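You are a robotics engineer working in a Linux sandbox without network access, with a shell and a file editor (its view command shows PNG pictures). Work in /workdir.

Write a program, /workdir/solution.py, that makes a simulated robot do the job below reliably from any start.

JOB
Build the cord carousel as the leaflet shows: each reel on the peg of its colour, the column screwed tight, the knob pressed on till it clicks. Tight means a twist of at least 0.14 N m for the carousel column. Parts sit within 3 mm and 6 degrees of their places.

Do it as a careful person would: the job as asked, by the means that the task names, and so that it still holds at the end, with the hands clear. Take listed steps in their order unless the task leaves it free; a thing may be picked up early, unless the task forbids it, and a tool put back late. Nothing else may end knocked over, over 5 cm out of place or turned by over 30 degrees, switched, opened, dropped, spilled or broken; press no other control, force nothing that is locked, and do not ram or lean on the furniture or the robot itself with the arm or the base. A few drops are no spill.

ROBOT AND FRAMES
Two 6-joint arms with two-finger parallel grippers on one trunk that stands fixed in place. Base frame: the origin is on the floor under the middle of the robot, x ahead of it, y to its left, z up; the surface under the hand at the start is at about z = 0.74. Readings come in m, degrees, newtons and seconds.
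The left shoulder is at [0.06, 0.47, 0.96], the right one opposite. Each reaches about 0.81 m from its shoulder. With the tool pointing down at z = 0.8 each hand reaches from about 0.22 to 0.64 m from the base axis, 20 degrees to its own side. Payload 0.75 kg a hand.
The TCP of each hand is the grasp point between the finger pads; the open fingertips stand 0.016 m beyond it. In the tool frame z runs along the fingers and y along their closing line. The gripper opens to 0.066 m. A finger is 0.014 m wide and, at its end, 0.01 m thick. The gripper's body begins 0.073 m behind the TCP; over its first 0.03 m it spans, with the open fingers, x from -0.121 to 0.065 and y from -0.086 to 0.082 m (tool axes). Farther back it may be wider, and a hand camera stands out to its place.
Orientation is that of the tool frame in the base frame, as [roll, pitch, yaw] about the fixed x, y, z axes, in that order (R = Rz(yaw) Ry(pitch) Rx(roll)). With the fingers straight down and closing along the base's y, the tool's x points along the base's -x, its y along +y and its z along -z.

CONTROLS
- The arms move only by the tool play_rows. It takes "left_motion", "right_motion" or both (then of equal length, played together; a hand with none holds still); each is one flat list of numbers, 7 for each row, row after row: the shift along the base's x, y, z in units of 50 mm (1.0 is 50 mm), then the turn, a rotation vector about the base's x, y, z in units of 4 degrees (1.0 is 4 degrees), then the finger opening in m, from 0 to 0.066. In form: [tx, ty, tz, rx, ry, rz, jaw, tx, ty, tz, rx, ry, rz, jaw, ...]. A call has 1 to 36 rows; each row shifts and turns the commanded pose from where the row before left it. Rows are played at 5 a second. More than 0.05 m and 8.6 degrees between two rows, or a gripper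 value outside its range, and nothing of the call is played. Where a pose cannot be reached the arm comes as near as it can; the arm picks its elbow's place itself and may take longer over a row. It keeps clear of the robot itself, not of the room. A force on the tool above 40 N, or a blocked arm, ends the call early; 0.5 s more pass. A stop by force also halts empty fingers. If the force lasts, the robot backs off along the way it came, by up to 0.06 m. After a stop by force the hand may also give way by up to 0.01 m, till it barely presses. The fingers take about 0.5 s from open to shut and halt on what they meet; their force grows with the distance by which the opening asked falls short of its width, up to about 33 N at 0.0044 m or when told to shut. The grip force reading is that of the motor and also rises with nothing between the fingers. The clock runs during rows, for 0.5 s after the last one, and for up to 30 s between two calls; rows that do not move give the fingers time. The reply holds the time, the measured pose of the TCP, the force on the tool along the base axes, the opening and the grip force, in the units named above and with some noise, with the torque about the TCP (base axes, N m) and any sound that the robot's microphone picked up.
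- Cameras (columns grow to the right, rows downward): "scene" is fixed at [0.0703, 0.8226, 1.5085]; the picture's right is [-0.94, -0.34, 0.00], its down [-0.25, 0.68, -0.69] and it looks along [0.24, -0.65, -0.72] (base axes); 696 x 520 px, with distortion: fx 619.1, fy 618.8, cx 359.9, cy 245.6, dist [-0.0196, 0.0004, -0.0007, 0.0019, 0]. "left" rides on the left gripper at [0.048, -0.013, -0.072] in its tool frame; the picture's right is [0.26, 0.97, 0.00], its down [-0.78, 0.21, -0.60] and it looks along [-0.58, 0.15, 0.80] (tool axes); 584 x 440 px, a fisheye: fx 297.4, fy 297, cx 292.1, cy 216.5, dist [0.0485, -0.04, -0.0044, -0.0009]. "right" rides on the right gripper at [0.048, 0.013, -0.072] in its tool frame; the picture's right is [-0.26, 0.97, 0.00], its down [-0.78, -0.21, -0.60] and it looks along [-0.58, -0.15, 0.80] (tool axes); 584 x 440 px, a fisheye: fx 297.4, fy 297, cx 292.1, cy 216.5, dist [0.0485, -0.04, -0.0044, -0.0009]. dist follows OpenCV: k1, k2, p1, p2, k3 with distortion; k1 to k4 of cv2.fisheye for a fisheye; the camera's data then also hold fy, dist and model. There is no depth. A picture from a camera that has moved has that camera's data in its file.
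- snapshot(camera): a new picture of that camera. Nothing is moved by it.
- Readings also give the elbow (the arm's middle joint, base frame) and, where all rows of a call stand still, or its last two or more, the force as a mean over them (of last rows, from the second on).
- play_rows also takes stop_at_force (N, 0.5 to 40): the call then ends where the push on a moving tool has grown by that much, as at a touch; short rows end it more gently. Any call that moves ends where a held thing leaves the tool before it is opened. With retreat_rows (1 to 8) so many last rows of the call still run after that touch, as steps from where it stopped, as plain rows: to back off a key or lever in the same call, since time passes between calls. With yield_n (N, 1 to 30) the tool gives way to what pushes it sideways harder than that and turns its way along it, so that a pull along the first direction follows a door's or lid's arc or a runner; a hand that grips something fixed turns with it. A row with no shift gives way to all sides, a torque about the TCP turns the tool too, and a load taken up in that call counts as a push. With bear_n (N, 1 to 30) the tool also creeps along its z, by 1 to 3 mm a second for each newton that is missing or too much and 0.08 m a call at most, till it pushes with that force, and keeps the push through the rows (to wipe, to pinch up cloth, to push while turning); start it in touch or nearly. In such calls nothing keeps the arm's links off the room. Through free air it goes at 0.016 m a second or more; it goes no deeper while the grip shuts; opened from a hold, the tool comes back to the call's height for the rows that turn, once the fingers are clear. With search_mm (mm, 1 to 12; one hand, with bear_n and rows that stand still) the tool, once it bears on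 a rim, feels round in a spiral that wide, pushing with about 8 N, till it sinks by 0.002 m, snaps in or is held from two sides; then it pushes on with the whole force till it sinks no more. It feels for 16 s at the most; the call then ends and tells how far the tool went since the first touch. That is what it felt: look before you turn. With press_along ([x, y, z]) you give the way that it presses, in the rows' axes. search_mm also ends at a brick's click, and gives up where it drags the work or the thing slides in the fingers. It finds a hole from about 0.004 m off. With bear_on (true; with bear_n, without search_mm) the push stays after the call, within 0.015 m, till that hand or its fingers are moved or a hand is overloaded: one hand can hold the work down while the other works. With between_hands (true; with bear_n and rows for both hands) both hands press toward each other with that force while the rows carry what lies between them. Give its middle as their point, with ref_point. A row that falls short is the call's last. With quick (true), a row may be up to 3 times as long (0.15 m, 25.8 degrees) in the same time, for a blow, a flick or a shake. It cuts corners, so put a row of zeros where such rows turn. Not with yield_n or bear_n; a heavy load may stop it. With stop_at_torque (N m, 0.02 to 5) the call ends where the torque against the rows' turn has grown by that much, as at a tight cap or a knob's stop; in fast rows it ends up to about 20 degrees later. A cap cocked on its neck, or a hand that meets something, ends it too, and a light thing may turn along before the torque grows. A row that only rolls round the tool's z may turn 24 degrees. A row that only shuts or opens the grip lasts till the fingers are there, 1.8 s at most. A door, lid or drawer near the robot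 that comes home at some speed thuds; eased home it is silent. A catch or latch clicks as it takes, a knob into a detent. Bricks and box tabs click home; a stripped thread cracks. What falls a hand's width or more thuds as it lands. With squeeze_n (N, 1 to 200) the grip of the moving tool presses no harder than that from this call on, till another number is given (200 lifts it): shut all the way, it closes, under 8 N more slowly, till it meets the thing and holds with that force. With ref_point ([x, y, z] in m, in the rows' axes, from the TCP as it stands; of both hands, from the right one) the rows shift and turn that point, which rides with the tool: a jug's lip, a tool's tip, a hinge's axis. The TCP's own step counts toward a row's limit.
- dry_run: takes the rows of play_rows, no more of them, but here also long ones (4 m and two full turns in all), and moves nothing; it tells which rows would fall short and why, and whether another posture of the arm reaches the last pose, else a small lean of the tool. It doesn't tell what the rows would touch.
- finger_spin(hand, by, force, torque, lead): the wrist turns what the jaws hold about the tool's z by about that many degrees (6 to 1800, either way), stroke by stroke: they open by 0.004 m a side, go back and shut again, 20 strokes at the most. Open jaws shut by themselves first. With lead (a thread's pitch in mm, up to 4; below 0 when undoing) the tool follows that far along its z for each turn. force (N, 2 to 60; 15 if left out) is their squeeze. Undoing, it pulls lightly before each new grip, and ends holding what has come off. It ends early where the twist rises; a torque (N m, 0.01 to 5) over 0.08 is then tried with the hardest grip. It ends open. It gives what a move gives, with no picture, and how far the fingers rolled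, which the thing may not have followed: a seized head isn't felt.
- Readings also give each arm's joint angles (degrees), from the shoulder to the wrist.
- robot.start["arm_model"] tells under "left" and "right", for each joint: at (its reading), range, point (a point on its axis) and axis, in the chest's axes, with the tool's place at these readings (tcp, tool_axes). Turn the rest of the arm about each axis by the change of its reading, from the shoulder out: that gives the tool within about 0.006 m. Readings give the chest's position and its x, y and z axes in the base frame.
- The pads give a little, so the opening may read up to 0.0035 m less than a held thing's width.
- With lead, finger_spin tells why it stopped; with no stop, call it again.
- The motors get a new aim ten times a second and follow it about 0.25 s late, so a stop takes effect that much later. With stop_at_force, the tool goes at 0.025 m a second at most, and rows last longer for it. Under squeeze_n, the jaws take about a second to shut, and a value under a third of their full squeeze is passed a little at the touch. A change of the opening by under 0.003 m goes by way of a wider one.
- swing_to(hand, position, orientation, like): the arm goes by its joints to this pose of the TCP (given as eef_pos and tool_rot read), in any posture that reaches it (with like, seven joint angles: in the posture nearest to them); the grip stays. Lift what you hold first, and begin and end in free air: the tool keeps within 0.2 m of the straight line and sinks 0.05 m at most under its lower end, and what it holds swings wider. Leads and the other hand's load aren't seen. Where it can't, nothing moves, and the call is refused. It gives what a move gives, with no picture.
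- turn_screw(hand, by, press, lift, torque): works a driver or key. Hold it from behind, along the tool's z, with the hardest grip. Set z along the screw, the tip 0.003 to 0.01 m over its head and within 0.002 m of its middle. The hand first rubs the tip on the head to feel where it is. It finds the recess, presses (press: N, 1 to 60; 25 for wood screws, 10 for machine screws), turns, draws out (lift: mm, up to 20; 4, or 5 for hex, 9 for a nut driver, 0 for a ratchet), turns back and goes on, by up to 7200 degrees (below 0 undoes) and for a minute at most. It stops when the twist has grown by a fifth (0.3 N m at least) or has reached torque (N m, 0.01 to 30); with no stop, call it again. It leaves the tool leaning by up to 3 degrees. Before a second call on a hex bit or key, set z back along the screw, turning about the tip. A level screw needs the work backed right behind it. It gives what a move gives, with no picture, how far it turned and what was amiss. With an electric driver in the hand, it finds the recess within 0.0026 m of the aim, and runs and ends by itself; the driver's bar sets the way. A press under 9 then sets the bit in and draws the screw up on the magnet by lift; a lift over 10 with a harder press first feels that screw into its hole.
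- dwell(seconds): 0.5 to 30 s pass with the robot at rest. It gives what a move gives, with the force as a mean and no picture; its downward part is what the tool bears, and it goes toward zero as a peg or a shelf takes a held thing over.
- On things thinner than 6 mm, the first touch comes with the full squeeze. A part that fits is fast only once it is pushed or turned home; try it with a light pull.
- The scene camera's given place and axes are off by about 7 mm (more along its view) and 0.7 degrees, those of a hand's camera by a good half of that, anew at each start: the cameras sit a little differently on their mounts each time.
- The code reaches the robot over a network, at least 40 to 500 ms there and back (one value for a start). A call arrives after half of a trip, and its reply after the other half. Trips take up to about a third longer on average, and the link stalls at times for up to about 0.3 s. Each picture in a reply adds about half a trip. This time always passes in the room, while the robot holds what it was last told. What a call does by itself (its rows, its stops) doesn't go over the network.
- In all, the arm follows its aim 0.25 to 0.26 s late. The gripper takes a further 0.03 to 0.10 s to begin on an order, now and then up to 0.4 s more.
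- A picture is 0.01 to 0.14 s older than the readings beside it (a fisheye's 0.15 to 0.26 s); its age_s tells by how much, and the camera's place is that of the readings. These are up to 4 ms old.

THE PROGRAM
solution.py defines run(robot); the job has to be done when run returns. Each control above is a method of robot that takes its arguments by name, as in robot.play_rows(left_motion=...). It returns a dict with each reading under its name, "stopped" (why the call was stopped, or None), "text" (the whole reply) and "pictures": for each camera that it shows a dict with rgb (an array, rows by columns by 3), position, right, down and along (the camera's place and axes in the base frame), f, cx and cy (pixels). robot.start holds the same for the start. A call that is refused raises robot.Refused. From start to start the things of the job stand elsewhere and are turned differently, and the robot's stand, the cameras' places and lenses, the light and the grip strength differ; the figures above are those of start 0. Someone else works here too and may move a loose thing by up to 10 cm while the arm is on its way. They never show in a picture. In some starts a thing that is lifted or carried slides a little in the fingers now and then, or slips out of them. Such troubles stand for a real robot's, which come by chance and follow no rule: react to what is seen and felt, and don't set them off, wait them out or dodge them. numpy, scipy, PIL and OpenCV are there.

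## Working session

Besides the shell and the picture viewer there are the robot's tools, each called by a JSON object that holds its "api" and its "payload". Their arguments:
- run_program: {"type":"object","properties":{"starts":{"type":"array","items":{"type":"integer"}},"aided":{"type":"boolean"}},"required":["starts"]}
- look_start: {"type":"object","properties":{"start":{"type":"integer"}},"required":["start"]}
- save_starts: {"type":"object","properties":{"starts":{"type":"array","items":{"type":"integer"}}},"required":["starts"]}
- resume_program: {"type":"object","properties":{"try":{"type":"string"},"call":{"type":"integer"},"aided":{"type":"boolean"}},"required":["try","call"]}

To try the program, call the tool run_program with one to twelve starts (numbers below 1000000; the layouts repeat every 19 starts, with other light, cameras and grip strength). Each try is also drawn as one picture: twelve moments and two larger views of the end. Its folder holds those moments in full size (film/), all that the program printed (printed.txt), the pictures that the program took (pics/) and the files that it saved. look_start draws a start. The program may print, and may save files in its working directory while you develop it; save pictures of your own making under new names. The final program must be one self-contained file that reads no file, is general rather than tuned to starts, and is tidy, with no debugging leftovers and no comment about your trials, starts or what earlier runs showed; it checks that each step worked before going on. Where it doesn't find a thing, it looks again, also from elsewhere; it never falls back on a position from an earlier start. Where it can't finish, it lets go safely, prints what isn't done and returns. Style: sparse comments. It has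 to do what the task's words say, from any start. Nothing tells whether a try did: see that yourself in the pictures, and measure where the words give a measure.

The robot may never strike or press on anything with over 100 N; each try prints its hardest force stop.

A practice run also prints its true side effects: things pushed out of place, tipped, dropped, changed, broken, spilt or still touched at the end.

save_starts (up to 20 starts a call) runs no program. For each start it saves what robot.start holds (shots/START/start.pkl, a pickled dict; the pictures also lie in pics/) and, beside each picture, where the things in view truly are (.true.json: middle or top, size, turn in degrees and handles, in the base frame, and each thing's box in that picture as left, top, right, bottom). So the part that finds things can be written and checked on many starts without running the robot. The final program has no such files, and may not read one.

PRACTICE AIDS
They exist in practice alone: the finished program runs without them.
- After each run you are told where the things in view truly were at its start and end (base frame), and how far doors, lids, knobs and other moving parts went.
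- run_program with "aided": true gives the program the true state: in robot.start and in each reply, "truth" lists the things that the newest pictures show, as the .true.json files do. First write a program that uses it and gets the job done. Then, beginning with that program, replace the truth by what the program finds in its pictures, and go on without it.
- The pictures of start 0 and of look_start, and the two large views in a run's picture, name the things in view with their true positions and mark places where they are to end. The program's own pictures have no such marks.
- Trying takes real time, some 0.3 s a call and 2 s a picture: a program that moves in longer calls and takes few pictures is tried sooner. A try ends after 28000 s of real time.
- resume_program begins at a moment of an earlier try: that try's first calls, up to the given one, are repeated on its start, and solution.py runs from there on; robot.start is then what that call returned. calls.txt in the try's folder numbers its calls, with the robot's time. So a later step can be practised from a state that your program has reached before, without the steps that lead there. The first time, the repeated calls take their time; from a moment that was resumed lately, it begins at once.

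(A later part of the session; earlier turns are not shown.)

```bash
cd /workdir; cat src/c_see.py src/d_views.py
```

```text
# ---------------------------------------------------------------- parts

# Turned profiles as (radius, height) in mm. A third number of 1 marks a corner that shows only
# as an outline, 2 one that does not show.
PROFILES = {
    "foot": [(77.4, 1), (77.4, 12.7), (20, 21.5, 2), (6, 22, 2), (6, 54), (3.9, 56, 2), (3.9, 68.4), (3, 69.3, 1),
             (0, 69.3, 2)],
    "ring": [(18, 0), (18, 10), (6.6, 10)],
    "large": [(96, 0), (96, 8), (14, 8), (14, 24), (6.2, 24)],
    "small": [(90, 0), (90, 8), (14, 8), (14, 24), (6.2, 24)],
    "peg": [(15, 8), (15, 29.6, 1), (13.3, 33.9, 1), (0, 33.9, 2)],
    "reel": [(24, 1), (23.9, 44.5, 2), (24.5, 44.6), (24.5, 46, 1), (16.2, 46)],
    "column": [(14, 0), (14, 43.5, 2), (18, 50, 1), (18, 56), (6, 56), (6, 92, 1), (4.6, 93.5), (0, 93.5, 2)],
    "knob": [(12.6, 0), (12.6, 9.5, 2), (16.6, 17.7, 1), (16.6, 35, 1), (13, 41, 1), (0, 42, 2)],
}
SHAPE = {kind: np.array([c[:2] for c in profile]) / 1000 for kind, profile in PROFILES.items()}
CORNER = {kind: np.array([(*c, 0)[2] for c in profile]) for kind, profile in PROFILES.items()}
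PEG_CIRCLE, PLATE = 0.063, 0.008
TIERS = {"large": ("red", "orange", "yellow", "pink", "white"), "small": ("green", "teal", "blue", "purple", "black")}
# Finger sections along the tool's z: z, x from, x to, y from and y to beyond half the opening.
FINGER = np.array([(16, -2, 4, 0, 2), (0, -7, 8, 1, 8), (-20, -15, 12, 3, 17), (-32, -20, 15, 4.5, 22),
                   (-40, -23, 18, 5, 23), (-48, -26, 25, 6, 24), (-58, -30, 25, 7, 25),
                   (-73, -36, 12, 8.5, 27)]) / 1000


class Part:
    """A part: p is the middle of its underside, R's z its axis and, on a turntable, R's x the first peg."""

    def __init__(self, kind, p, R=None, colour=None):
        self.kind, self.colour = kind, colour
        self.p = np.array(p, float)
        self.R = np.eye(3) if R is None else R
        self.radius, self.height = SHAPE[kind].max(0)
        self.pegs, self.loaded, self.axial = [], set(), []
        self.fitted = self.lost = False

    def __str__(self):
        return {"reel": f"{self.colour} reel", "large": "large turntable", "small": "small turntable"}.get(
            self.kind, self.kind)

    def peg(self, k):
        return self.p + self.R @ rz(72 * k) @ [PEG_CIRCLE, 0, 0]

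    def pieces(self):
        """The part itself, what is fitted along its axis, and its pegs or the reels on them."""
        return ([(self.kind, self.p)] + [(kind, np.r_[self.p[:2], z]) for kind, z in self.axial]
                + [("reel", self.peg(k) + PLATE * self.R[:, 2]) if k in self.loaded else ("peg", self.peg(k))
                   for k in range(5 * (self.kind in TIERS))])

    def lean(self):
        return np.degrees(np.arccos(np.clip(self.R[2, 2], -1, 1)))


def contour(kind, eye, step):
    """Points and tangents of the corners and outlines of a turned piece that face the eye."""
    shape, far, toward = SHAPE[kind], np.hypot(eye[0], eye[1]) + 1e-9, np.arctan2(eye[1], eye[0])
    side = np.diff(shape, axis=0)
    normal = np.c_[side[:, 1], -side[:, 0]] / norm(side, axis=1)[:, None]
    rows = []
    for k, (r, z) in enumerate(shape):
        if CORNER[kind][k] == 2:
            continue
        a = np.linspace(0, 2 * np.pi, int(np.clip(2 * np.pi * r / step, 10, 140)), endpoint=False)
        faces = sum(n[0] * (far * np.cos(a - toward) - r) + n[1] * (eye[2] - z) > 0 for n in normal[max(k - 1, 0):k + 1])
        a = a[faces == 1] if CORNER[kind][k] else a[faces > 0]
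        rows.append(np.c_[r * np.cos(a), r * np.sin(a), 0 * a + z, -np.sin(a), np.cos(a), 0 * a])
    for (r, z), (dr, dz), n in zip(shape, side, normal):
        grazing = (r - n[1] / n[0] * (eye[2] - z)) / far if n[0] > 0.2 else 1
        count = round(dz / step)
        if abs(grazing) < 1 and count:
            t = (np.arange(count)[:, None] + 0.5) / count
            for a in toward + np.arccos(grazing) * np.array([-1, 1]):
                along = np.array([dr * np.cos(a), dr * np.sin(a), dz])
                rows.append(np.c_[[r * np.cos(a), r * np.sin(a), z] + t * along, 0 * t + along / norm(along)])
    rows = np.vstack(rows)
    return rows[:, :3], rows[:, 3:]


def shaded(points, eye, kind):
    """Which points a turned piece hides from the eye, all in the piece's own frame."""
    hidden, ray, skin = np.zeros(len(points), bool), eye - points, 4e-4
    rise = np.where(abs(ray[:, 2]) < 1e-9, 1e-9, ray[:, 2])
    for (r0, z0), (r1, z1) in zip(SHAPE[kind], SHAPE[kind][1:]):
        if z1 - z0 < 2.2 * skin:
            continue
        ends = (np.array([[z0 + skin], [z1 - skin]]) - points[:, 2]) / rise
        first, last = np.maximum(ends.min(0), 0), np.minimum(ends.max(0), 1)
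        slope = (r1 - r0) / (z1 - z0)
        r, dr = r0 - skin + slope * (points[:, 2] - z0), slope * rise
        a = (ray[:, :2] ** 2).sum(1) - dr**2
        b = (points[:, :2] * ray[:, :2]).sum(1) - r * dr
        c = (points[:, :2] ** 2).sum(1) - r**2
        t = np.array([first, last, np.clip(-b / np.where(abs(a) < 1e-12, 1e-12, a), first, np.maximum(first, last))])
        hidden |= (last > first) & ((a * t * t + 2 * b * t + c).min(0) < 0)
    return hidden


# ---------------------------------------------------------------- pictures

def edge_field(image, blur, floor):
    """Twice the angle of each edge as a complex number, of length near 1 on any clear edge."""
    image = cv2.GaussianBlur(image, (0, 0), blur)
    gx, gy = cv2.Sobel(image, -1, 1, 0, scale=1 / 8), cv2.Sobel(image, -1, 0, 1, scale=1 / 8)
    xx, yy, xy = (cv2.transform(product, np.ones((1, 3))) for product in (gx * gx, gy * gy, gx * gy))
    return ((xx - yy + 2j * xy) / (xx + yy + floor)).astype(np.complex64)


class View:
    """A picture of a hand's fisheye camera."""

    def __init__(self, hand, picture):
        self.hand, self.opening = hand, hand.opening
        self.image = picture["rgb"].astype(np.float32)
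        self.f, self.c = np.array([picture["f"], picture["fy"]]), np.array([picture["cx"], picture["cy"]])
        self.k = np.array(picture["dist"])
        R = camera_axes(picture) @ hand.mount[1].T
        self.q = hand.inverse(picture["position"] - R @ hand.mount[0], R)
        self.fix = np.zeros(6)
        self.fields = {}
        self.place()
        self.mask()

    def place(self):
        p, R = self.hand.camera(self.q)
        self.p, self.R = p + self.fix[:3] / 1000, turn(self.fix[3:]) @ R

    def mask(self, margin=5):
        """Marks the pixels clear of the fingers and of the lens's rim."""
        p, R = self.hand.lens()
        clear = np.zeros(self.image.shape[:2], np.uint8)
        cv2.circle(clear, self.c.astype(int).tolist(), 303, 1, -1)
        for side in (-1, 1):
            rims = [self.pixels((np.array([(x, side * (self.opening / 2 + y), z) for x in np.linspace(x0, x1, 4)
                                           for y in (y0, y1)]) - p) @ R) for z, x0, x1, y0, y1 in FINGER]
            for a, b in zip(rims, rims[1:]):
                cv2.fillConvexPoly(clear, cv2.convexHull(np.vstack([a, b]).astype(np.int32)), 0)
        disc = cv2.getStructuringElement(cv2.MORPH_ELLIPSE, (2 * margin + 1,) * 2)
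        self.clear = cv2.erode(clear, disc, borderType=cv2.BORDER_CONSTANT, borderValue=0) > 0
        self.fields = {}

    def pixels(self, X):
        off = np.hypot(X[..., 0], X[..., 1]) + 1e-12
        t = np.arctan2(off, X[..., 2])
        t2, k = np.minimum(t, 1.2) ** 2, self.k
        return X[..., :2] * (t * (1 + t2 * (k[0] + t2 * (k[1] + t2 * (k[2] + t2 * k[3])))) / off)[..., None] * self.f + self.c

    def project(self, points):
        return self.pixels((points - self.p) @ self.R)

    def at(self, layer, uv):
        return layer[np.clip(uv[..., 1] + 0.5, 0, len(layer) - 1).astype(int),
                     np.clip(uv[..., 0] + 0.5, 0, layer.shape[1] - 1).astype(int)]

    def field(self, blur):
        if blur not in self.fields:
            self.fields[blur] = edge_field(self.image, blur, 40 / blur) * self.clear
        return self.fields[blur]

    def sees(self, points, parts):
        """Which points are in the clear of the picture and not behind a part."""
        seen = self.at(self.clear, self.project(points))
        rays = (points - self.p) / norm(points - self.p, axis=1)[:, None]
        for part in parts:
            for kind, p in part.pieces():
                r, h = SHAPE[kind].max(0)
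                middle = p + part.R[:, 2] * h / 2 - self.p
                near = seen & (middle @ middle - (rays @ middle) ** 2 < r * r + h * h / 4)
                if near.any():
                    seen[near] = ~shaded((points[near] - p) @ part.R, (self.p - p) @ part.R, kind)
        return seen

    def outline(self, parts, scene, spacing=4):
        """The parts' edges that should show: points, pixels, normals and the index of the part."""
        rows = [np.zeros((0, 7))]
        for index, part in enumerate(parts):
            for kind, p in part.pieces():
                if norm(p - self.p) < 0.6:
                    points, along = contour(kind, (self.p - p) @ part.R, spacing * norm(p - self.p) / self.f[0])
                    rows.append(np.c_[p + points @ part.R.T, along @ part.R.T, np.full(len(points), index)])
        rows = np.vstack(rows)
        rows = rows[self.sees(rows[:, :3], scene)]
        uv = self.project(rows[:, :3])
        along = self.project(rows[:, :3] + 1e-4 * rows[:, 3:6]) - uv
        return rows[:, :3], uv, along[:, ::-1] * [1, -1] / norm(along, axis=1)[:, None], rows[:, 6].astype(int)

    def edges(self, uv, normals, reach):
        """How far along each normal the likeliest edge lies, and its contrast."""
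        steps = np.arange(-reach - 1.5, reach + 1.6, 0.5)
        line = uv[:, None] + steps[:, None] * normals[:, None]
        across = (normals[:, ::-1] * [-1, 1])[:, None]
        profile = sum(cv2.remap(self.image, (line + k * across).astype(np.float32), None, cv2.INTER_CUBIC,
                                borderMode=cv2.BORDER_REPLICATE) for k in (-1.2, 0, 1.2))
        slope = norm(profile[:, 4:] + profile[:, 3:-1] - profile[:, 1:-3] - profile[:, :-4], axis=2) / 9
        a, b, c, steps = slope[:, :-2], slope[:, 1:-1], slope[:, 2:], steps[3:-3]
        merit = ((b >= a) & (b >= c)) * np.sqrt(b) * np.exp(-0.5 * (steps / reach) ** 2)
        best = np.arange(len(uv)), merit.argmax(1)
        a, b, c = a[best], b[best], c[best]
        return steps[best[1]] + 0.5 * np.clip(0.5 * (a - c) / np.minimum(a - 2 * b + c, -1e-6), -0.5, 0.5), b * (merit[best] > 0)


def camera_axes(picture):
    u, _, vt = np.linalg.svd(np.array([picture["right"], picture["down"], picture["along"]]).T)
    return u @ vt


def match(views, part, scene):
    """How well the pictures show a part's edges (about 0 for clutter, 1 at best), and on how many points."""
    scores = [np.zeros(0)]
    for view in views:
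        _, uv, n, _ = view.outline([part], scene)
        scores.append((view.at(view.field(1.0), uv) * (n[:, 0] - 1j * n[:, 1]) ** 2).real)
    scores = np.concatenate(scores)
    return scores.sum() / (len(scores) + 10), len(scores)


def seek(views, part, scene, spread):
    """Moves a part to where its edges match best. Spread: mm along and degrees about three axes (6 x n)."""
    lines = [(view, *view.outline([part], scene, 7)) for view in views]
    rng, best = np.random.default_rng(0), np.zeros((1, spread.shape[1]))
    for scale, blur, count in ((1, 2.0, 1200), (0.3, 2.0, 400), (0.15, 1.0, 300), (0.07, 1.0, 200)):
        tries = np.vstack([best, np.resize(best, (count, best.shape[1])) + scale * rng.normal(size=(count, best.shape[1]))])
        x = tries @ spread.T
        turns = Rotation.from_rotvec(x[:, 3:], degrees=True).as_matrix()
        merit = -0.3 * (tries**2).sum(1)
        for view, points, _, n, _ in lines:
            uv = view.project((points - part.p) @ turns.transpose(0, 2, 1) + part.p + x[:, None, :3] / 1000)
            merit = merit + (view.at(view.field(blur), uv) @ (n[:, 0] - 1j * n[:, 1]) ** 2).real
        best = tries[np.argsort(-merit)[:16]]
    x = spread @ best[0]
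    part.p, part.R = part.p + x[:3] / 1000, turn(x[3:]) @ part.R


ARM_SPREAD = np.array([1.5, 1.5, 2, 4, 3, 3] + [7] * 3 + [0.4] * 3 + [3] * 3 + [0.4] * 3)
VIEW_SPREAD = np.array([0.25] * 3 + [0.06] * 3)


def adjust(views, parts, scene, spreads, hands=(), reaches=(3, 2, 1.5)):
    """Least squares on edges: moves the parts within their spreads and, if hands are given, calibrates them."""
    starts = np.cumsum([0] + [s.shape[1] for s in spreads] + [18] * len(hands) + [6] * len(views) * bool(hands))
    blocks = [slice(a, b) for a, b in zip(starts, starts[1:])]
    x = np.zeros(starts[-1])
    for hand, block in zip(hands, blocks[len(parts):]):
        x[block] = hand.errors / ARM_SPREAD
    for reach in reaches:
        H, b = np.eye(len(x)), -x
        for v, view in enumerate(views):
            points, uv, n, index = view.outline(parts, scene)
            if not len(points):
                continue
            offset, contrast = view.edges(uv, n, reach)
            shift = np.stack([((view.project(points + 1e-5 * e) - uv) * n).sum(1) * 100 for e in np.eye(3)], 1)

            def slopes(centre, rows=slice(None)):
                return np.c_[shift[rows], np.radians(np.cross(points[rows] - centre, shift[rows]) * 1000)]

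            J = np.zeros((len(uv), len(x)))
            for i in np.unique(index):
                J[index == i, blocks[i]] = slopes(parts[i].p, index == i) @ spreads[i]
            if hands:
                hand = view.hand
                p, R = hand.camera(view.q)
                moved = [hand.camera(view.q, hand.errors + 1e-3 * e) for e in np.diag(ARM_SPREAD)]
                chain = np.array([[*(a - p) * 1000, *turn_of(A @ R.T)] for a, A in moved]).T * 1000
                J[:, blocks[len(parts) + hands.index(hand)]] = -slopes(view.p) @ chain
                J[:, blocks[len(parts) + len(hands) + v]] = -slopes(view.p) * VIEW_SPREAD
            weight = np.clip((contrast - 4) / 20, 0, 1) / (1 + (4 * offset / reach) ** 2)
            H, b = H + J.T @ (J * weight[:, None]), b + J.T @ (weight * offset)
        step = np.linalg.solve(H, b)
        x = x + step
        for part, spread, block in zip(parts, spreads, blocks):
            d = spread @ step[block]
            part.p, part.R = part.p + d[:3] / 1000, turn(d[3:]) @ part.R
        for hand, block in zip(hands, blocks[len(parts):]):
            hand.errors = x[block] * ARM_SPREAD
        for view, block in zip(views, blocks[len(parts) + len(hands):]):
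            view.fix = x[block] * VIEW_SPREAD
            view.place()


def sliding(part, mm, degrees=0):
    """The spread of a part that stands level."""
    return np.diag([mm, mm, 0, 0, 0, degrees])[:, [0, 1, 5][:2 + (part.kind in TIERS and degrees > 0)]]


# ---------------------------------------------------------------- search

CELL = 0.0015
GRID = np.stack(np.meshgrid(0.12 + CELL * np.arange(464), -0.52 + CELL * np.arange(832), indexing="ij"), -1)
BLOCKS = cv2.resize(GRID, None, fx=1 / 8, fy=1 / 8, interpolation=cv2.INTER_AREA)
# The height of a part's plainest circles, and their radii.
CIRCLES = {"foot": (0.0127, 0.0774), "large": (0.008, 0.096), "small": (0.008, 0.09), "reel": (0.046, 0.0245, 0.0162),
           "ring": (0.01, 0.018, 0.0066), "column": (0.055, 0.018), "knob": (0.033, 0.0168)}


def circle_votes(view, kind):
    """For each cell of the table: how well a part's circles show there, and what share of them is in view."""
    height, *radii = CIRCLES[kind]
    n, out = int(radii[0] / CELL) + 3, np.zeros((2, *GRID.shape[:2]), np.float32)
    points = np.dstack([BLOCKS, np.full(BLOCKS.shape[:2], TABLE + height)])
    uv = view.project(points).astype(np.float32)
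    steep = ((view.p[2] - points[..., 2]) / norm(points - view.p, axis=2) > 0.45) & view.at(view.clear, uv)
    if not steep.any():
        return out
    rows, cols = (slice(max(k.min() - 1 - n // 16, 0), k.max() + 2 + n // 16) for k in np.nonzero(steep))
    uv = cv2.resize(uv[rows, cols], None, fx=8, fy=8)
    seen = cv2.remap(view.clear.astype(np.float32), uv, None, cv2.INTER_NEAREST)
    seen *= cv2.resize(cv2.dilate(steep[rows, cols].astype(np.float32), None), None, fx=8, fy=8)
    field = edge_field(cv2.remap(view.image, uv, None, cv2.INTER_LINEAR), 1.0, 40) * seen
    z = np.arange(-n, n + 1) + 1j * np.arange(-n, n + 1)[:, None]
    ring = sum(np.exp(-((abs(z) - r / CELL) / 0.8) ** 2) for r in radii)
    ring, angle = ring / ring.sum(), 2 * np.angle(z)
    layers = [cv2.filter2D(layer, -1, ring * weight, borderType=cv2.BORDER_CONSTANT)
              for layer, weight in ((field.real, np.cos(angle)), (field.imag, np.sin(angle)), (seen, 1))]
    out[:, 8 * rows.start:8 * rows.stop, 8 * cols.start:8 * cols.stop] = layers[0] + layers[1], layers[2]
    return out


def peaks(score, count, least, apart):
    found, score = [], score.copy()
    while len(found) < count and score.max() > least:
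        i, j = np.unravel_index(score.argmax(), score.shape)
        found.append(GRID[i, j])
        cv2.circle(score, (int(j), int(i)), int(apart / CELL), 0, -1)
    return found


def flanged(view, centre):
    """Whether a white ring with a darker hole, like a reel's top, shows round this point."""
    a = np.radians(np.arange(0, 360, 20))
    ring, hole = (view.at(view.image, view.project(centre + r * np.c_[np.cos(a), np.sin(a), 0 * a])).min(1)
                  for r in (0.0203, 0.009))
    return np.percentile(ring, 25) > max(1.12 * np.median(hole), 0.97 * np.percentile(view.image[view.clear].min(1), 70))


def rough_calibration(views, hands):
    """Finds joint zeros under which the pictures agree on where the reels stand."""
    top, rays, owner = TABLE + CIRCLES["reel"][0], [], []
    for v, view in enumerate(views):
        votes, share = circle_votes(view, "reel")
        for xy in peaks(votes / np.maximum(share, 0.8), 10, 0.35, 0.05):
            if flanged(view, np.array([*xy, top])):
                rays.append(([*xy, top] - view.p) @ view.R)
                owner.append(v)
    if len(rays) < 12:
        raise Trouble("the reels are not to be seen")
    rays, owner = np.array(rays), np.array(owner)

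    def spots(x):
        cameras = [v.hand.camera(v.q, np.r_[x.reshape(2, 9)[hands.index(v.hand)] * ARM_SPREAD[:9], np.zeros(9)])
                   for v in views]
        p, R = (np.array(c)[owner] for c in zip(*cameras))
        d = np.einsum("nij,nj->ni", R, rays)
        return p[:, :2] + d[:, :2] * ((top - p[:, 2]) / d[:, 2])[:, None]

    x = np.zeros(18)
    for scale in (0.03, 0.02, 0.012, 0.007, 0.004, 0.003):
        s = spots(x)
        gaps = norm(s[:, None] - s, axis=2)
        i, j = np.nonzero((gaps < min(0.06, 5 * scale)) & (owner[:, None] < owner))
        weight = 1 / np.hypot(gaps[i, j], scale)[:, None]

        def misfit(x):
            s = spots(x)
            return np.r_[((s[i] - s[j]) * weight).ravel(), 0.5 * x]

        x = least_squares(misfit, x, max_nfev=4).x
    for hand, e in zip(hands, x.reshape(2, 9)):
        hand.errors = np.r_[e * ARM_SPREAD[:9], np.zeros(9)]
    for view in views:
        view.place()
    return spots(x), owner


# Shares of red and green, and brightness, relative to the table.
TINTS = {"red": (0.62, 0.19, -0.14), "orange": (0.6, 0.27, -0.1), "yellow": (0.5, 0.39, -0.06),
         "pink": (0.45, 0.25, -0.04), "white": (0.37, 0.33, -0.01), "green": (0.26, 0.48, -0.14),
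         "teal": (0.17, 0.43, -0.1), "blue": (0.2, 0.27, -0.11), "purple": (0.35, 0.22, -0.11),
         "black": (0.36, 0.33, -0.2), "foot": (0.21, 0.34, -0.07), "ring": (0.51, 0.37, -0.06),
         "large": (0.46, 0.33, -0.02), "small": (0.35, 0.33, -0.06), "column": (0.44, 0.33, -0.08),
         "knob": (0.61, 0.19, -0.12)}
# Where a colour is read: a radius, and one height for a top face or several for a side.
PATCHES = {"reel": (0.0245, 0.012, 0.02, 0.028, 0.036), "ring": (0.0125, 0.01), "knob": (0.0168, 0.02, 0.026, 0.032),
           "column": (0.0142, 0.01, 0.02, 0.03), "foot": (0.05, 0.018), "large": (0.035, 0.008),
           "small": (0.035, 0.008), "peg": (0.007, 0.034)}


def tint(views, kind, p, R, scene):
    radius, *heights = PATCHES[kind]
    a, z = (g.ravel() for g in np.meshgrid(np.radians(np.arange(0, 360, 15)), heights))
    out = np.c_[np.cos(a), np.sin(a), 0 * a] @ R.T
    points, colours = p + radius * out + z[:, None] * R[:, 2], []
    for view in views:
        ray = view.p - points
        seen = view.sees(points, scene) & (norm(ray, axis=1) < 0.5)
        if len(heights) > 1:
            seen &= (ray * out).sum(1) > 0.2 * norm(ray, axis=1)
        colours.extend(view.at(view.image, view.project(points[seen])) / view.hand.table_colour + 0.03)
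    if len(colours) < 6:
        return None
    colour = np.median(colours, 0)
    return np.r_[colour[:2] / colour.sum(), 0.15 * np.log(colour.mean()) - 0.06 * (kind == "peg")]


def unlike(seen, name):
    return 0.0 if seen is None else norm((seen - TINTS[name]) * [1, 1.5, 0.7])


def name_colours(tints, names):
    order = linear_sum_assignment([[unlike(t, name) for name in names] for t in tints])[1]
    return [names[k] for k in order]


def grade(views, part, scene):
    """The match of edges, less what speaks against the part's colour."""
    views = best_views(views, part, 6)
    seen = tint(views, part.kind, part.p, part.R, scene)
    names = [part.kind] if part.kind != "reel" else [part.colour] if part.colour else TIERS["large"] + TIERS["small"]
    return match(views, part, scene)[0] - 6 * max(0, min(unlike(seen, name) for name in names) - 0.06)


def best_views(views, part, count):
    a = np.radians(np.arange(0, 360, 30))
    rim = part.p + np.c_[part.radius * np.cos(a), part.radius * np.sin(a), part.height * (np.arange(12) % 2)] @ part.R.T
    return sorted(views, key=lambda v: -v.at(v.clear, v.project(rim)).mean() ** 2 / norm(v.p - part.p))[:count]


def proposals(views, kind, scene, count, colour=None):
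    """Likely places of a part that stands on the table, as (grade, part), the best first."""
    votes, share = sum(circle_votes(view, kind) for view in views)
    score, radius = votes / (np.maximum(share, 0.5) + 0.2), SHAPE[kind][:, 0].max()
    for other in scene:
        if other.p[2] < TABLE + 0.02:
            score[norm(GRID - other.p[:2], axis=2) < other.radius + radius - 0.006] = 0
    found = []
    for xy in peaks(score, count, 0.2, radius):
        twins = [Part(kind, [*xy, TABLE], rz(a), colour) for a in range(0, 72 if kind in TIERS else 1, 4)]
        near = best_views(views, twins[0], 4)
        part = max(twins, key=lambda twin: match(near[:2], twin, [twin])[0])
        seek(near, part, scene + [part], sliding(part, 2, 2))
        found.append((grade(views, part, scene + [part]), part))
    return sorted(found, key=lambda f: -f[0])


def read_scene(views, hands):
    """Calibrates both arms and finds every part."""
    rough_calibration(views, hands)
    table = np.array([(x, y, TABLE) for x in np.arange(0.3, 0.6, 0.02) for y in np.arange(-0.3, 0.5, 0.02)])
    parts = []
    for kinds in (["reel"], ["foot", "small", "large"], ["ring", "column", "knob"]):
        for hand in hands:
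            hand.table_colour = np.median(np.vstack([v.at(v.image, v.project(table[v.sees(table, parts)]))
                                                     for v in views if v.hand is hand]), 0)
        for kind in kinds:
            count = 10 if kind == "reel" else 1
            found = [part for merit, part in proposals(views, kind, parts, count + 3)[:count] if merit > 0.3]
            if len(found) < count:
                raise Trouble(f"no {kind} found" if count == 1 else "a reel is missing")
            parts += found
        adjust(views, parts, parts, [sliding(part, 10, 5) for part in parts], hands,
               (2.5, 1.5) if "ring" in kinds else (6, 4, 3))
        for view in views:
            view.mask()
    reels = parts[:10]
    tints = [tint(views, "reel", reel.p, reel.R, parts) for reel in reels]
    for reel, seen, colour in zip(reels, tints, name_colours(tints, TIERS["large"] + TIERS["small"])):
        reel.colour = colour
        if seen is None or unlike(seen, colour) > 0.12:
            raise Trouble(f"the {reel} is not to be made out")
    for part in parts:
        if part.kind in TIERS:
            part.pegs = name_colours([tint(views, "peg", part.peg(k), part.R, parts) for k in range(5)], TIERS[part.kind])
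    return parts

# x, y, z of the tool, its heading beyond the arm's own, its tilt
SURVEY = {
    "right": [(0.26, 0.0, 0.99, -40, -10), (0.36, 0.0, 0.95, 40, 20), (0.44, -0.14, 0.97, 40, 35),
              (0.37, -0.11, 0.91, 70, -10), (0.5, -0.21, 0.98, 10, -10), (0.5, -0.12, 0.99, -30, 20),
              (0.42, -0.08, 0.96, -70, 25), (0.42, -0.26, 0.98, -70, -10), (0.31, -0.23, 0.99, -30, -15),
              (0.18, -0.22, 0.95, 0, -10), (0.41, -0.35, 0.99, -10, -15)],
    "left": [(0.3, 0.19, 0.93, 40, -10), (0.31, 0.03, 0.99, 50, -15), (0.46, 0.05, 0.97, 70, 25),
             (0.39, 0.14, 0.96, -40, 25), (0.45, 0.18, 0.96, -60, 30), (0.46, 0.34, 1.0, 0, -20),
             (0.49, 0.44, 0.99, 30, -20), (0.44, 0.43, 0.95, 30, 35), (0.46, 0.43, 0.95, -30, 15),
             (0.29, 0.4, 0.99, -20, -10), (0.26, 0.46, 0.99, 10, -20)],
}
```

```bash
cd /workdir; cat src/e_plan.py dev.py x4.py t7.py rep.sh ed.py vw.py
```

```text
# ---------------------------------------------------------------- planning

# Width at the grip, lowest point of the fingers over the part's underside, grip point along the tool's z.
GRIPS = {"ring": (0.036, 0.0015, 0.011), "large": (0.028, 0.0095, 0.011), "small": (0.028, 0.0095, 0.011),
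         "reel": (0.049, 0.016, 0.004), "column": (0.012, 0.059, 0.004), "knob": (0.033, 0.014, 0.004)}
WIDE, LOOSE = 0.017, 0.01
TILTS = (0, 8, 16, 23, 30, 36, 42, 48, 55, -10, -20)
# The gripper's rail, the housing on its far side, the camera and the wrist, as balls in the tool frame.
BODY = np.array([(x, y, z, 10) for x in range(-32, 21, 13) for y in range(-77, 78, 14) for z in (-82, -96)]
                + [(x, y, z, 15) for x in range(-108, -40, 15) for y in (-14, 0, 14) for z in (-105, -125)]
                + [(54, y, -80, 16) for y in (-13, 0, 13)] + [(38, 0, -92, 16)]
                + [(0, 0, z, 42) for z in range(-125, -201, -25)]) / 1000
POSTS = {kind: [(r, z) for r, z in shape if r > 0 and (shape >= (r, z)).all(1).sum() == 1] for kind, shape in SHAPE.items()}


def grasp(kind, p, heading, tilt):
    """The tool's pose that holds an upright part standing at p."""
    _, low, deep = GRIPS[kind]
    R = tool(heading, tilt)
    return p + (low - (0.016 - deep) * R[2, 2] + 0.007 * abs(R[2, 0])) * UP - R @ [0.0015, 0, deep], R


def backed(kind, p, R, by=0.014):
    """The tool drawn back from a grasp till its fingertips are that far above the part."""
    way = UP - R[:, 2]
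    return p + way / way[2] * (SHAPE[kind][:, 1].max() - GRIPS[kind][1] + by), R


def tool_balls(jaw):
    fingers = [(x, side * (jaw / 2 + y), z, 0) for z, x0, x1, y0, y1 in FINGER
               for x in np.linspace(x0, x1, 3) for y in (y0, y1) for side in (-1, 1)]
    return np.vstack([fingers, BODY])


def part_balls(part):
    """A held part as balls in its own frame."""
    a = np.radians(np.arange(0, 360, 10 if part.radius > 0.05 else 45))
    return np.vstack([np.c_[r * np.cos(a), r * np.sin(a), 0 * a + z, 0 * a]
                      for r in np.arange(SHAPE[part.kind][0, 0], 0, -0.02) for z in (0, min(part.height, 0.034))])


class Room:
    """What the arms keep clear of: the parts as upright posts, and the leaflet that leans back behind them."""

    def __init__(self, parts, wall, floor=TABLE):
        rows = [(0, 0, 0, 1)]
        for part in parts:
            if part.lean() < 15:
                rows += [(*p[:2], r, p[2] + z) for kind, p in part.pieces() for r, z in POSTS[kind]]
            else:
                middle, r = part.p + part.R[:, 2] * part.height / 2, np.hypot(part.radius, part.height / 2)
                rows.append((*middle[:2], r, middle[2] + part.radius))
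        self.posts, self.wall = np.array([row for row in rows if row[3] > floor]), wall

    def gap(self, hand, p, R, balls):
        wrist = p - HAND * R[:, 2]
        forearm = wrist + np.outer([0.15, 0.3], hand.elbow(hand.joints(p, R)) - wrist)
        c, r = np.vstack([p + balls[:, :3] @ R.T, forearm]), np.r_[balls[:, 3], 0.035, 0.035]
        posts = self.posts[norm(self.posts[:, :2] - p[:2], axis=1) < 0.3]
        out = np.hypot(c[:, :1] - posts[:, 0], c[:, 1:2] - posts[:, 1]) - posts[:, 2]
        over = c[:, 2:] - posts[:, 3]
        gaps = np.where((out > 0) & (over > 0), np.hypot(out, over), np.maximum(out, over)).min(1, initial=1)
        leaflet = np.maximum((self.wall - c[:, 0]) * 0.89 + (c[:, 2] - TABLE) * 0.45, c[:, 2] - TABLE - 0.28)
        return (np.min([gaps, leaflet, c[:, 2] - TABLE + (r == 0)], 0) - r).min()


def stances(hand, kind, p, parts, wall, spare, rise, tilts=TILTS):
    """By tilt: the cost and heading of the best way to have the hand on a part at p and to raise it."""
    found, balls = {}, tool_balls(GRIPS[kind][0] + spare)
    room = Room(parts, wall, p[2] + GRIPS[kind][1] - 0.0005)
    for tilt in tilts:
        for offset in sorted(range(-120, 121, 12), key=abs):
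            cost = (tilt / 20) ** 2 + (offset / 70) ** 2
            if cost > found.get(tilt, (np.inf,))[0]:
                break
            heading = hand.heading(p) + offset
            q, R = grasp(kind, p, heading, tilt)
            hover = backed(kind, q, R)[0]
            slack = min(hand.slack(at, R) for at in (q, hover, q + rise * UP))
            if slack < 0 or hand.berth(q, R, BODY) < 0:
                continue
            gap = min(room.gap(hand, at, R, balls) for at in (q, (q + hover) / 2, hover, q + rise * UP))
            cost += max(0, 1 - slack / 12) ** 2 * 2 + max(0, 0.008 - gap) * 1000
            if gap > 0.004 and cost < found.get(tilt, (np.inf,))[0]:
                found[tilt] = cost, heading
    return found


def pairing(takes, puts):
    """The cheapest cost, hand, tilt and two headings that serve both ends of a move, or None."""
    return min(((takes[hand][tilt][0] + cost, hand, tilt, takes[hand][tilt][1], heading)
                for hand in puts for tilt, (cost, heading) in puts[hand].items() if tilt in takes[hand]),
               key=lambda plan: plan[0], default=None)


def least_cost(hand, p, ways):
    """A quick guess at the cost of a move between p and a place that the hand has these stances for."""
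    tilt = np.degrees(np.arcsin(np.clip((norm(p[:2] - hand.shoulder[:2]) - 0.57) / HAND, 0, 1)))
    return min((cost + (t / 20) ** 2 for t, (cost, _) in ways.items() if t >= tilt or tilt == 0), default=np.inf)


def route(hand, goal, room, balls, step):
    """The lowest clear way to a pose: up, round the shoulder (drawn in if need be) and down."""
    start, best = (hand.p, hand.R), (-np.inf, None)
    ends = [room.gap(hand, *pose, balls) for pose in (start, goal)]
    low = max(start[0][2], goal[0][2])
    for rise, pull in sorted(np.ndindex(16, 4), key=lambda way: way[0] + 2.5 * way[1]):
        tops = [(np.r_[p[:2], low + 0.015 * rise] - 0.04 * pull * rz(hand.heading(p))[:, 0], R) for p, R in (start, goal)]
        corners, poses, margin = [start, *tops, goal], [], 0
        for k in range(3):
            if k == 1 or norm(corners[k + 1][0] - corners[k][0]) > 1e-4:
                leg = hand.path(corners[k], corners[k + 1], 0.018, k == 1)
                wanted = 0.02 if k == 1 else min(0.02, ends[k // 2] - 0.002)
                if (min(hand.slack(*pose) for pose in leg) < min(-2, hand.slack(*start), hand.slack(*goal)) - 1
                        or k == 1 and min(hand.berth(*pose, BODY) for pose in leg) < min(0, hand.berth(*start, BODY)) - 0.003):
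                    margin = -np.inf
                    break
                wants = [min(wanted, *(end - 0.002 + 0.3 * norm(pose[0] - p) for end, (p, _) in zip(ends, (start, goal))))
                         for pose in leg]
                margin = min(margin, *(room.gap(hand, *pose, balls) - want for pose, want in zip(leg, wants)))
                poses += poses[-1:] + hand.path(corners[k], corners[k + 1], step, k == 1)
        if margin >= 0:
            return poses
        best = max(best, (margin, poses), key=lambda way: way[0])
    if best[0] < -0.012:
        raise Trouble("there is no clear way for the arm")
    return best[1]

import pickle, time, traceback
np.set_printoptions(precision=1,suppress=True,linewidth=200)
LOG=[]; OUT=open('notes.txt','w'); CALLS=[0,0.0,0]
class Spy:
    def __init__(s,r): s.r=r; s.start=r.start; s.Refused=r.Refused; LOG.append(('start',{},r.start))
    def __getattr__(s,n):
        def f(**k):
            x=getattr(s.r,n)(**k); LOG.append((n,k,x)); CALLS[0]+=1; CALLS[1]=x.get('t',CALLS[1])
            if n=='snapshot':
                CALLS[2]+=1
                LOG[-1]=(n,k,dict(x,pictures={c:{**p,'rgb':cv2.imencode('.png',p['rgb'])[1]} for c,p in x['pictures'].items()}))
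            elif n!='dry_run':
                t=x['text']; w=[l for l in t.split('\n') if any(a in l.lower() for a in ('sound','heard','click','thud','crack','out of reach'))]
                if x['stopped'] or w: note('!',n,x['stopped'],' | '.join(w)[:250])
            return x
        return f
def state(job): return dict(parts=[(p.kind,p.p,p.R,p.colour,list(p.pegs),set(p.loaded),p.fitted,list(p.axial)) for p in job.parts],top=job.parts.index(job.top),ground=job.ground,errors=[h.errors for h in job.hands],table=[h.table_colour for h in job.hands],wall=job.wall)
def note(what,*a):
    if what=='survey': LOG.append(('state',state(a[0]),None)); a=[' '.join(f'{p.colour or p.kind}:{p.p[0]*1000:.0f},{p.p[1]*1000:.0f}' for p in a[0].parts)]
    elif a and isinstance(a[0],Job):
        job,view,part,was,*rest=a; LOG.append(('fit',dict(state(job),what=what,index=job.parts.index(part),was=was,pic=CALLS[2]),None))
        R=view.hand.R if what=='inspect' else np.eye(3)
        a=[f'p{CALLS[2]}',part,R.T@(part.p-was[0])*1000,R.T@turn_of(part.R@was[1].T),*[tuple(round(float(x),2) for x in r) if isinstance(r,tuple) else r for r in rest]]
    print(CALLS[0],round(CALLS[1]),what,*[x.side if isinstance(x,Hand) else round(float(x),2) if isinstance(x,float) else x for x in a],file=OUT,flush=True)
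def dump():
    e=LOG[0]; LOG[0]=(e[0],e[1],dict(e[2],pictures={c:{**p,'rgb':cv2.imencode('.png',p['rgb'])[1]} for c,p in (e[2].get('pictures') or {}).items()}))
    pickle.dump(LOG,open('log.pkl','wb'))
def restore(job,run):
    S=[e[1] for e in pickle.load(open(f'/workdir/runs/{run}/log.pkl','rb')) if e[0] in('fit','state')][-1]
    job.parts=[]
    for kind,p,R,colour,pegs,loaded,fitted,axial in S['parts']:
        q=Part(kind,p,R,colour); q.pegs,q.loaded,q.fitted,q.axial=pegs,loaded,fitted,axial; job.parts.append(q)
    job.wall,job.top,job.ground=S['wall'],job.parts[S['top']],S['ground']
    for h,e,t in zip(job.hands,S['errors'],S['table']): h.errors=e; h.table_colour=t; h.read(h.reply); h.aim=h.forward(h.q-h.lags(h.q).mean(0))
def brief(r,side): return {a.replace(side+'_',''):b for a,b in r.items() if a not in('text','pictures','truth') and not a.startswith(('right' if side=='left' else 'left','chest')) and 'elbow' not in a}
def extra(r): return ' | '.join(l for l in r['text'].split('\n') if not l.startswith(('left','right','chest','t:')))
def true(robot,hand,name): return [(t['centre'],t['yaw'],t['foot_top_z']) for t in robot.snapshot(camera=hand.side)['truth'] if name in t['name']]
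def run(robot):
    robot=Spy(robot); job=Job(robot)
    try: job.survey(); job.build(); print('done')
    except Trouble as e: print('TROUBLE',e)
    except Exception: print(traceback.format_exc()[-400:])
    finally: dump()
# offline dry run of the planner: parts are teleported, ways are only computed
from off import *
import off
from lay import truth
class R0:
    start={f'{s}_{k}':v for s,y in (('left',.5),('right',-.5)) for k,v in (('eef_pos',[.3,y,1.]),('tool_rot',[180,0,180]),('opening',.066))}
def note(w,*a):
    if w=='plan': O.append((a[0].split()[0][:3])+':'+(f'{a[1][1][0]}{a[1][2]}' if a[1] else '-')+(f'({a[1][0]})' if a[1] and a[1][0]>6 else ''))
    if w=='relay': O.append(f'[{a[0].split()[0][:3]} {a[1]:.0f} {a[4].side[0]}{a[5]}'+(f' B{len(a[3])}' if a[3] else '')+']')
    if w=='strokes': O.append(f'S:{a[0].side[0]}{a[1]}/{a[2]:.0f}')
off.note=note
def follow(h,poses,**k):
    h.p,h.R=poses[-1]; h.opening=max(h.jaw,GRIPS[h.held.kind][0] if h.held else 0)
    if h.held: h.held.p,h.held.R=h.p+h.R@h.hold[0],h.R@h.hold[1]
    return True
def grip(h,j,**k): h.jaw=h.opening=min(j,OPEN)
Hand.follow=follow; Hand.grip=grip; Job.look=Job.inspect=lambda *a:None; Job.sight=lambda *a:True
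def screw(j):
    h,t,a,b=j.strokes(np.r_[j.top.p[:2],TABLE+.11]); note('strokes',h,t,a-b)
Job.screw=screw
for s in ([int(a) for a in sys.argv[2:]] or range(19))[int(sys.argv[1])::2]:
    rng=np.random.default_rng(s+int(os.environ.get('SEED',0))); j=Job(R0); O=[]; t=time.time()
    for h in j.hands: h.reply={h.side+'_wrist_force':0}; h.errors[:6]=rng.normal(size=6)*[1,1,1.5,2,2,2]
    j.parts=P=[Part(NAME[t['name']],t['centre'][:2]+[TABLE],rz(t['yaw']-90)) for t in truth(s) if t['name'] in NAME]
    for p,c in zip([p for p in P if p.kind=='reel'],rng.permutation(TIERS['large']+TIERS['small'])): p.colour=str(c)
    for p in P: p.pegs=list(TIERS.get(p.kind,()))
    j.top=j.the('foot'); j.top.fitted=True; j.wall=max(p.p[0]+p.radius for p in P)+.025
    j.ground=cv2.convexHull(np.float32([(p.p+p.radius*rz(a)[:,0])[:2] for p in P for a in range(0,360,20)]))
    try: j.build()
    except Trouble as e: O.append('TROUBLE '+str(e))
    print(s,round(time.time()-t),*O,flush=True)
cd /workdir; date; n=${1:-$(ls runs | tail -1 | cut -c1-3)}
for d in runs/$n*; do echo == $d $(tail -1 $d/printed.txt | cut -c1-100); grep -E ' (!|setback|felt|press) ' $d/notes.txt | grep -v 'heard: snap' | sed 's/; the commanded pose.*//' | cut -c1-150; grep twists $d/notes.txt | tail -1; done
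def sub(f,*pairs):
    f='/workdir/src/'+[x for x in __import__('os').listdir('/workdir/src') if x.startswith(f)][0]
    s=open(f).read()
    for a,b in zip(pairs[::2],pairs[1::2]):
        assert s.count(a)==1,(f,a,s.count(a)); s=s.replace(a,b)
    open(f,'w').write(s)
def between(f,a,b,new):
    f='/workdir/src/'+[x for x in __import__('os').listdir('/workdir/src') if x.startswith(f)][0]
    s=open(f).read(); assert s.count(a)==1,a; i=s.index(a); j=s.index(b,i+1) if b else len(s); open(f,'w').write(s[:i]+new+s[j:])
# python vw.py run pic[:zoom] ... : pictures with the fitted outlines
from off import *
def parts_of(S):
    out=[]
    for kind,p,R,colour,pegs,loaded,fitted,axial in S['parts']:
        q=Part(kind,p,R,colour); q.pegs,q.loaded,q.fitted,q.axial=pegs,loaded,fitted,axial; out.append(q)
    return out
def get(L,n):
    class R: start=L[0][2]
    H={s:Hand(R,s) for s in ('left','right')}; k=0; S=None; pic=None
    for e in L:
        if e[0]=='snapshot':
            k+=1
            if k>n: break
            if k==n: pic=e; op={s:h.opening for s,h in H.items()}
        elif e[0] in('fit','state'): S=e[1]
        elif isinstance(e[2],dict) and 'left_opening' in e[2] and k<n:
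            for h in H.values(): h.read(e[2])
    for h,x,t in zip(H.values(),S['errors'],S['table']): h.errors=x; h.table_colour=t; h.read(h.reply)
    c=pic[1]['camera']; return View(H[c],pic[2]['pictures'][c]),parts_of(S),S
if __name__=='__main__':
    ims=[]; 
    for a in sys.argv[1:]:
        if '_' in a: L=log(a); continue
        v,P,S=get(L,int(a.rstrip('zn'))); im=draw(v,P if 'n' not in a else [],P,2)
        ims.append(im[100:540,292:876] if 'z' in a else cv2.resize(im,None,fx=.5,fy=.5,interpolation=cv2.INTER_AREA))
    mont(ims,min(3,len(ims)),'v/a.png',labels=[a for a in sys.argv[1:] if '_' not in a])
```

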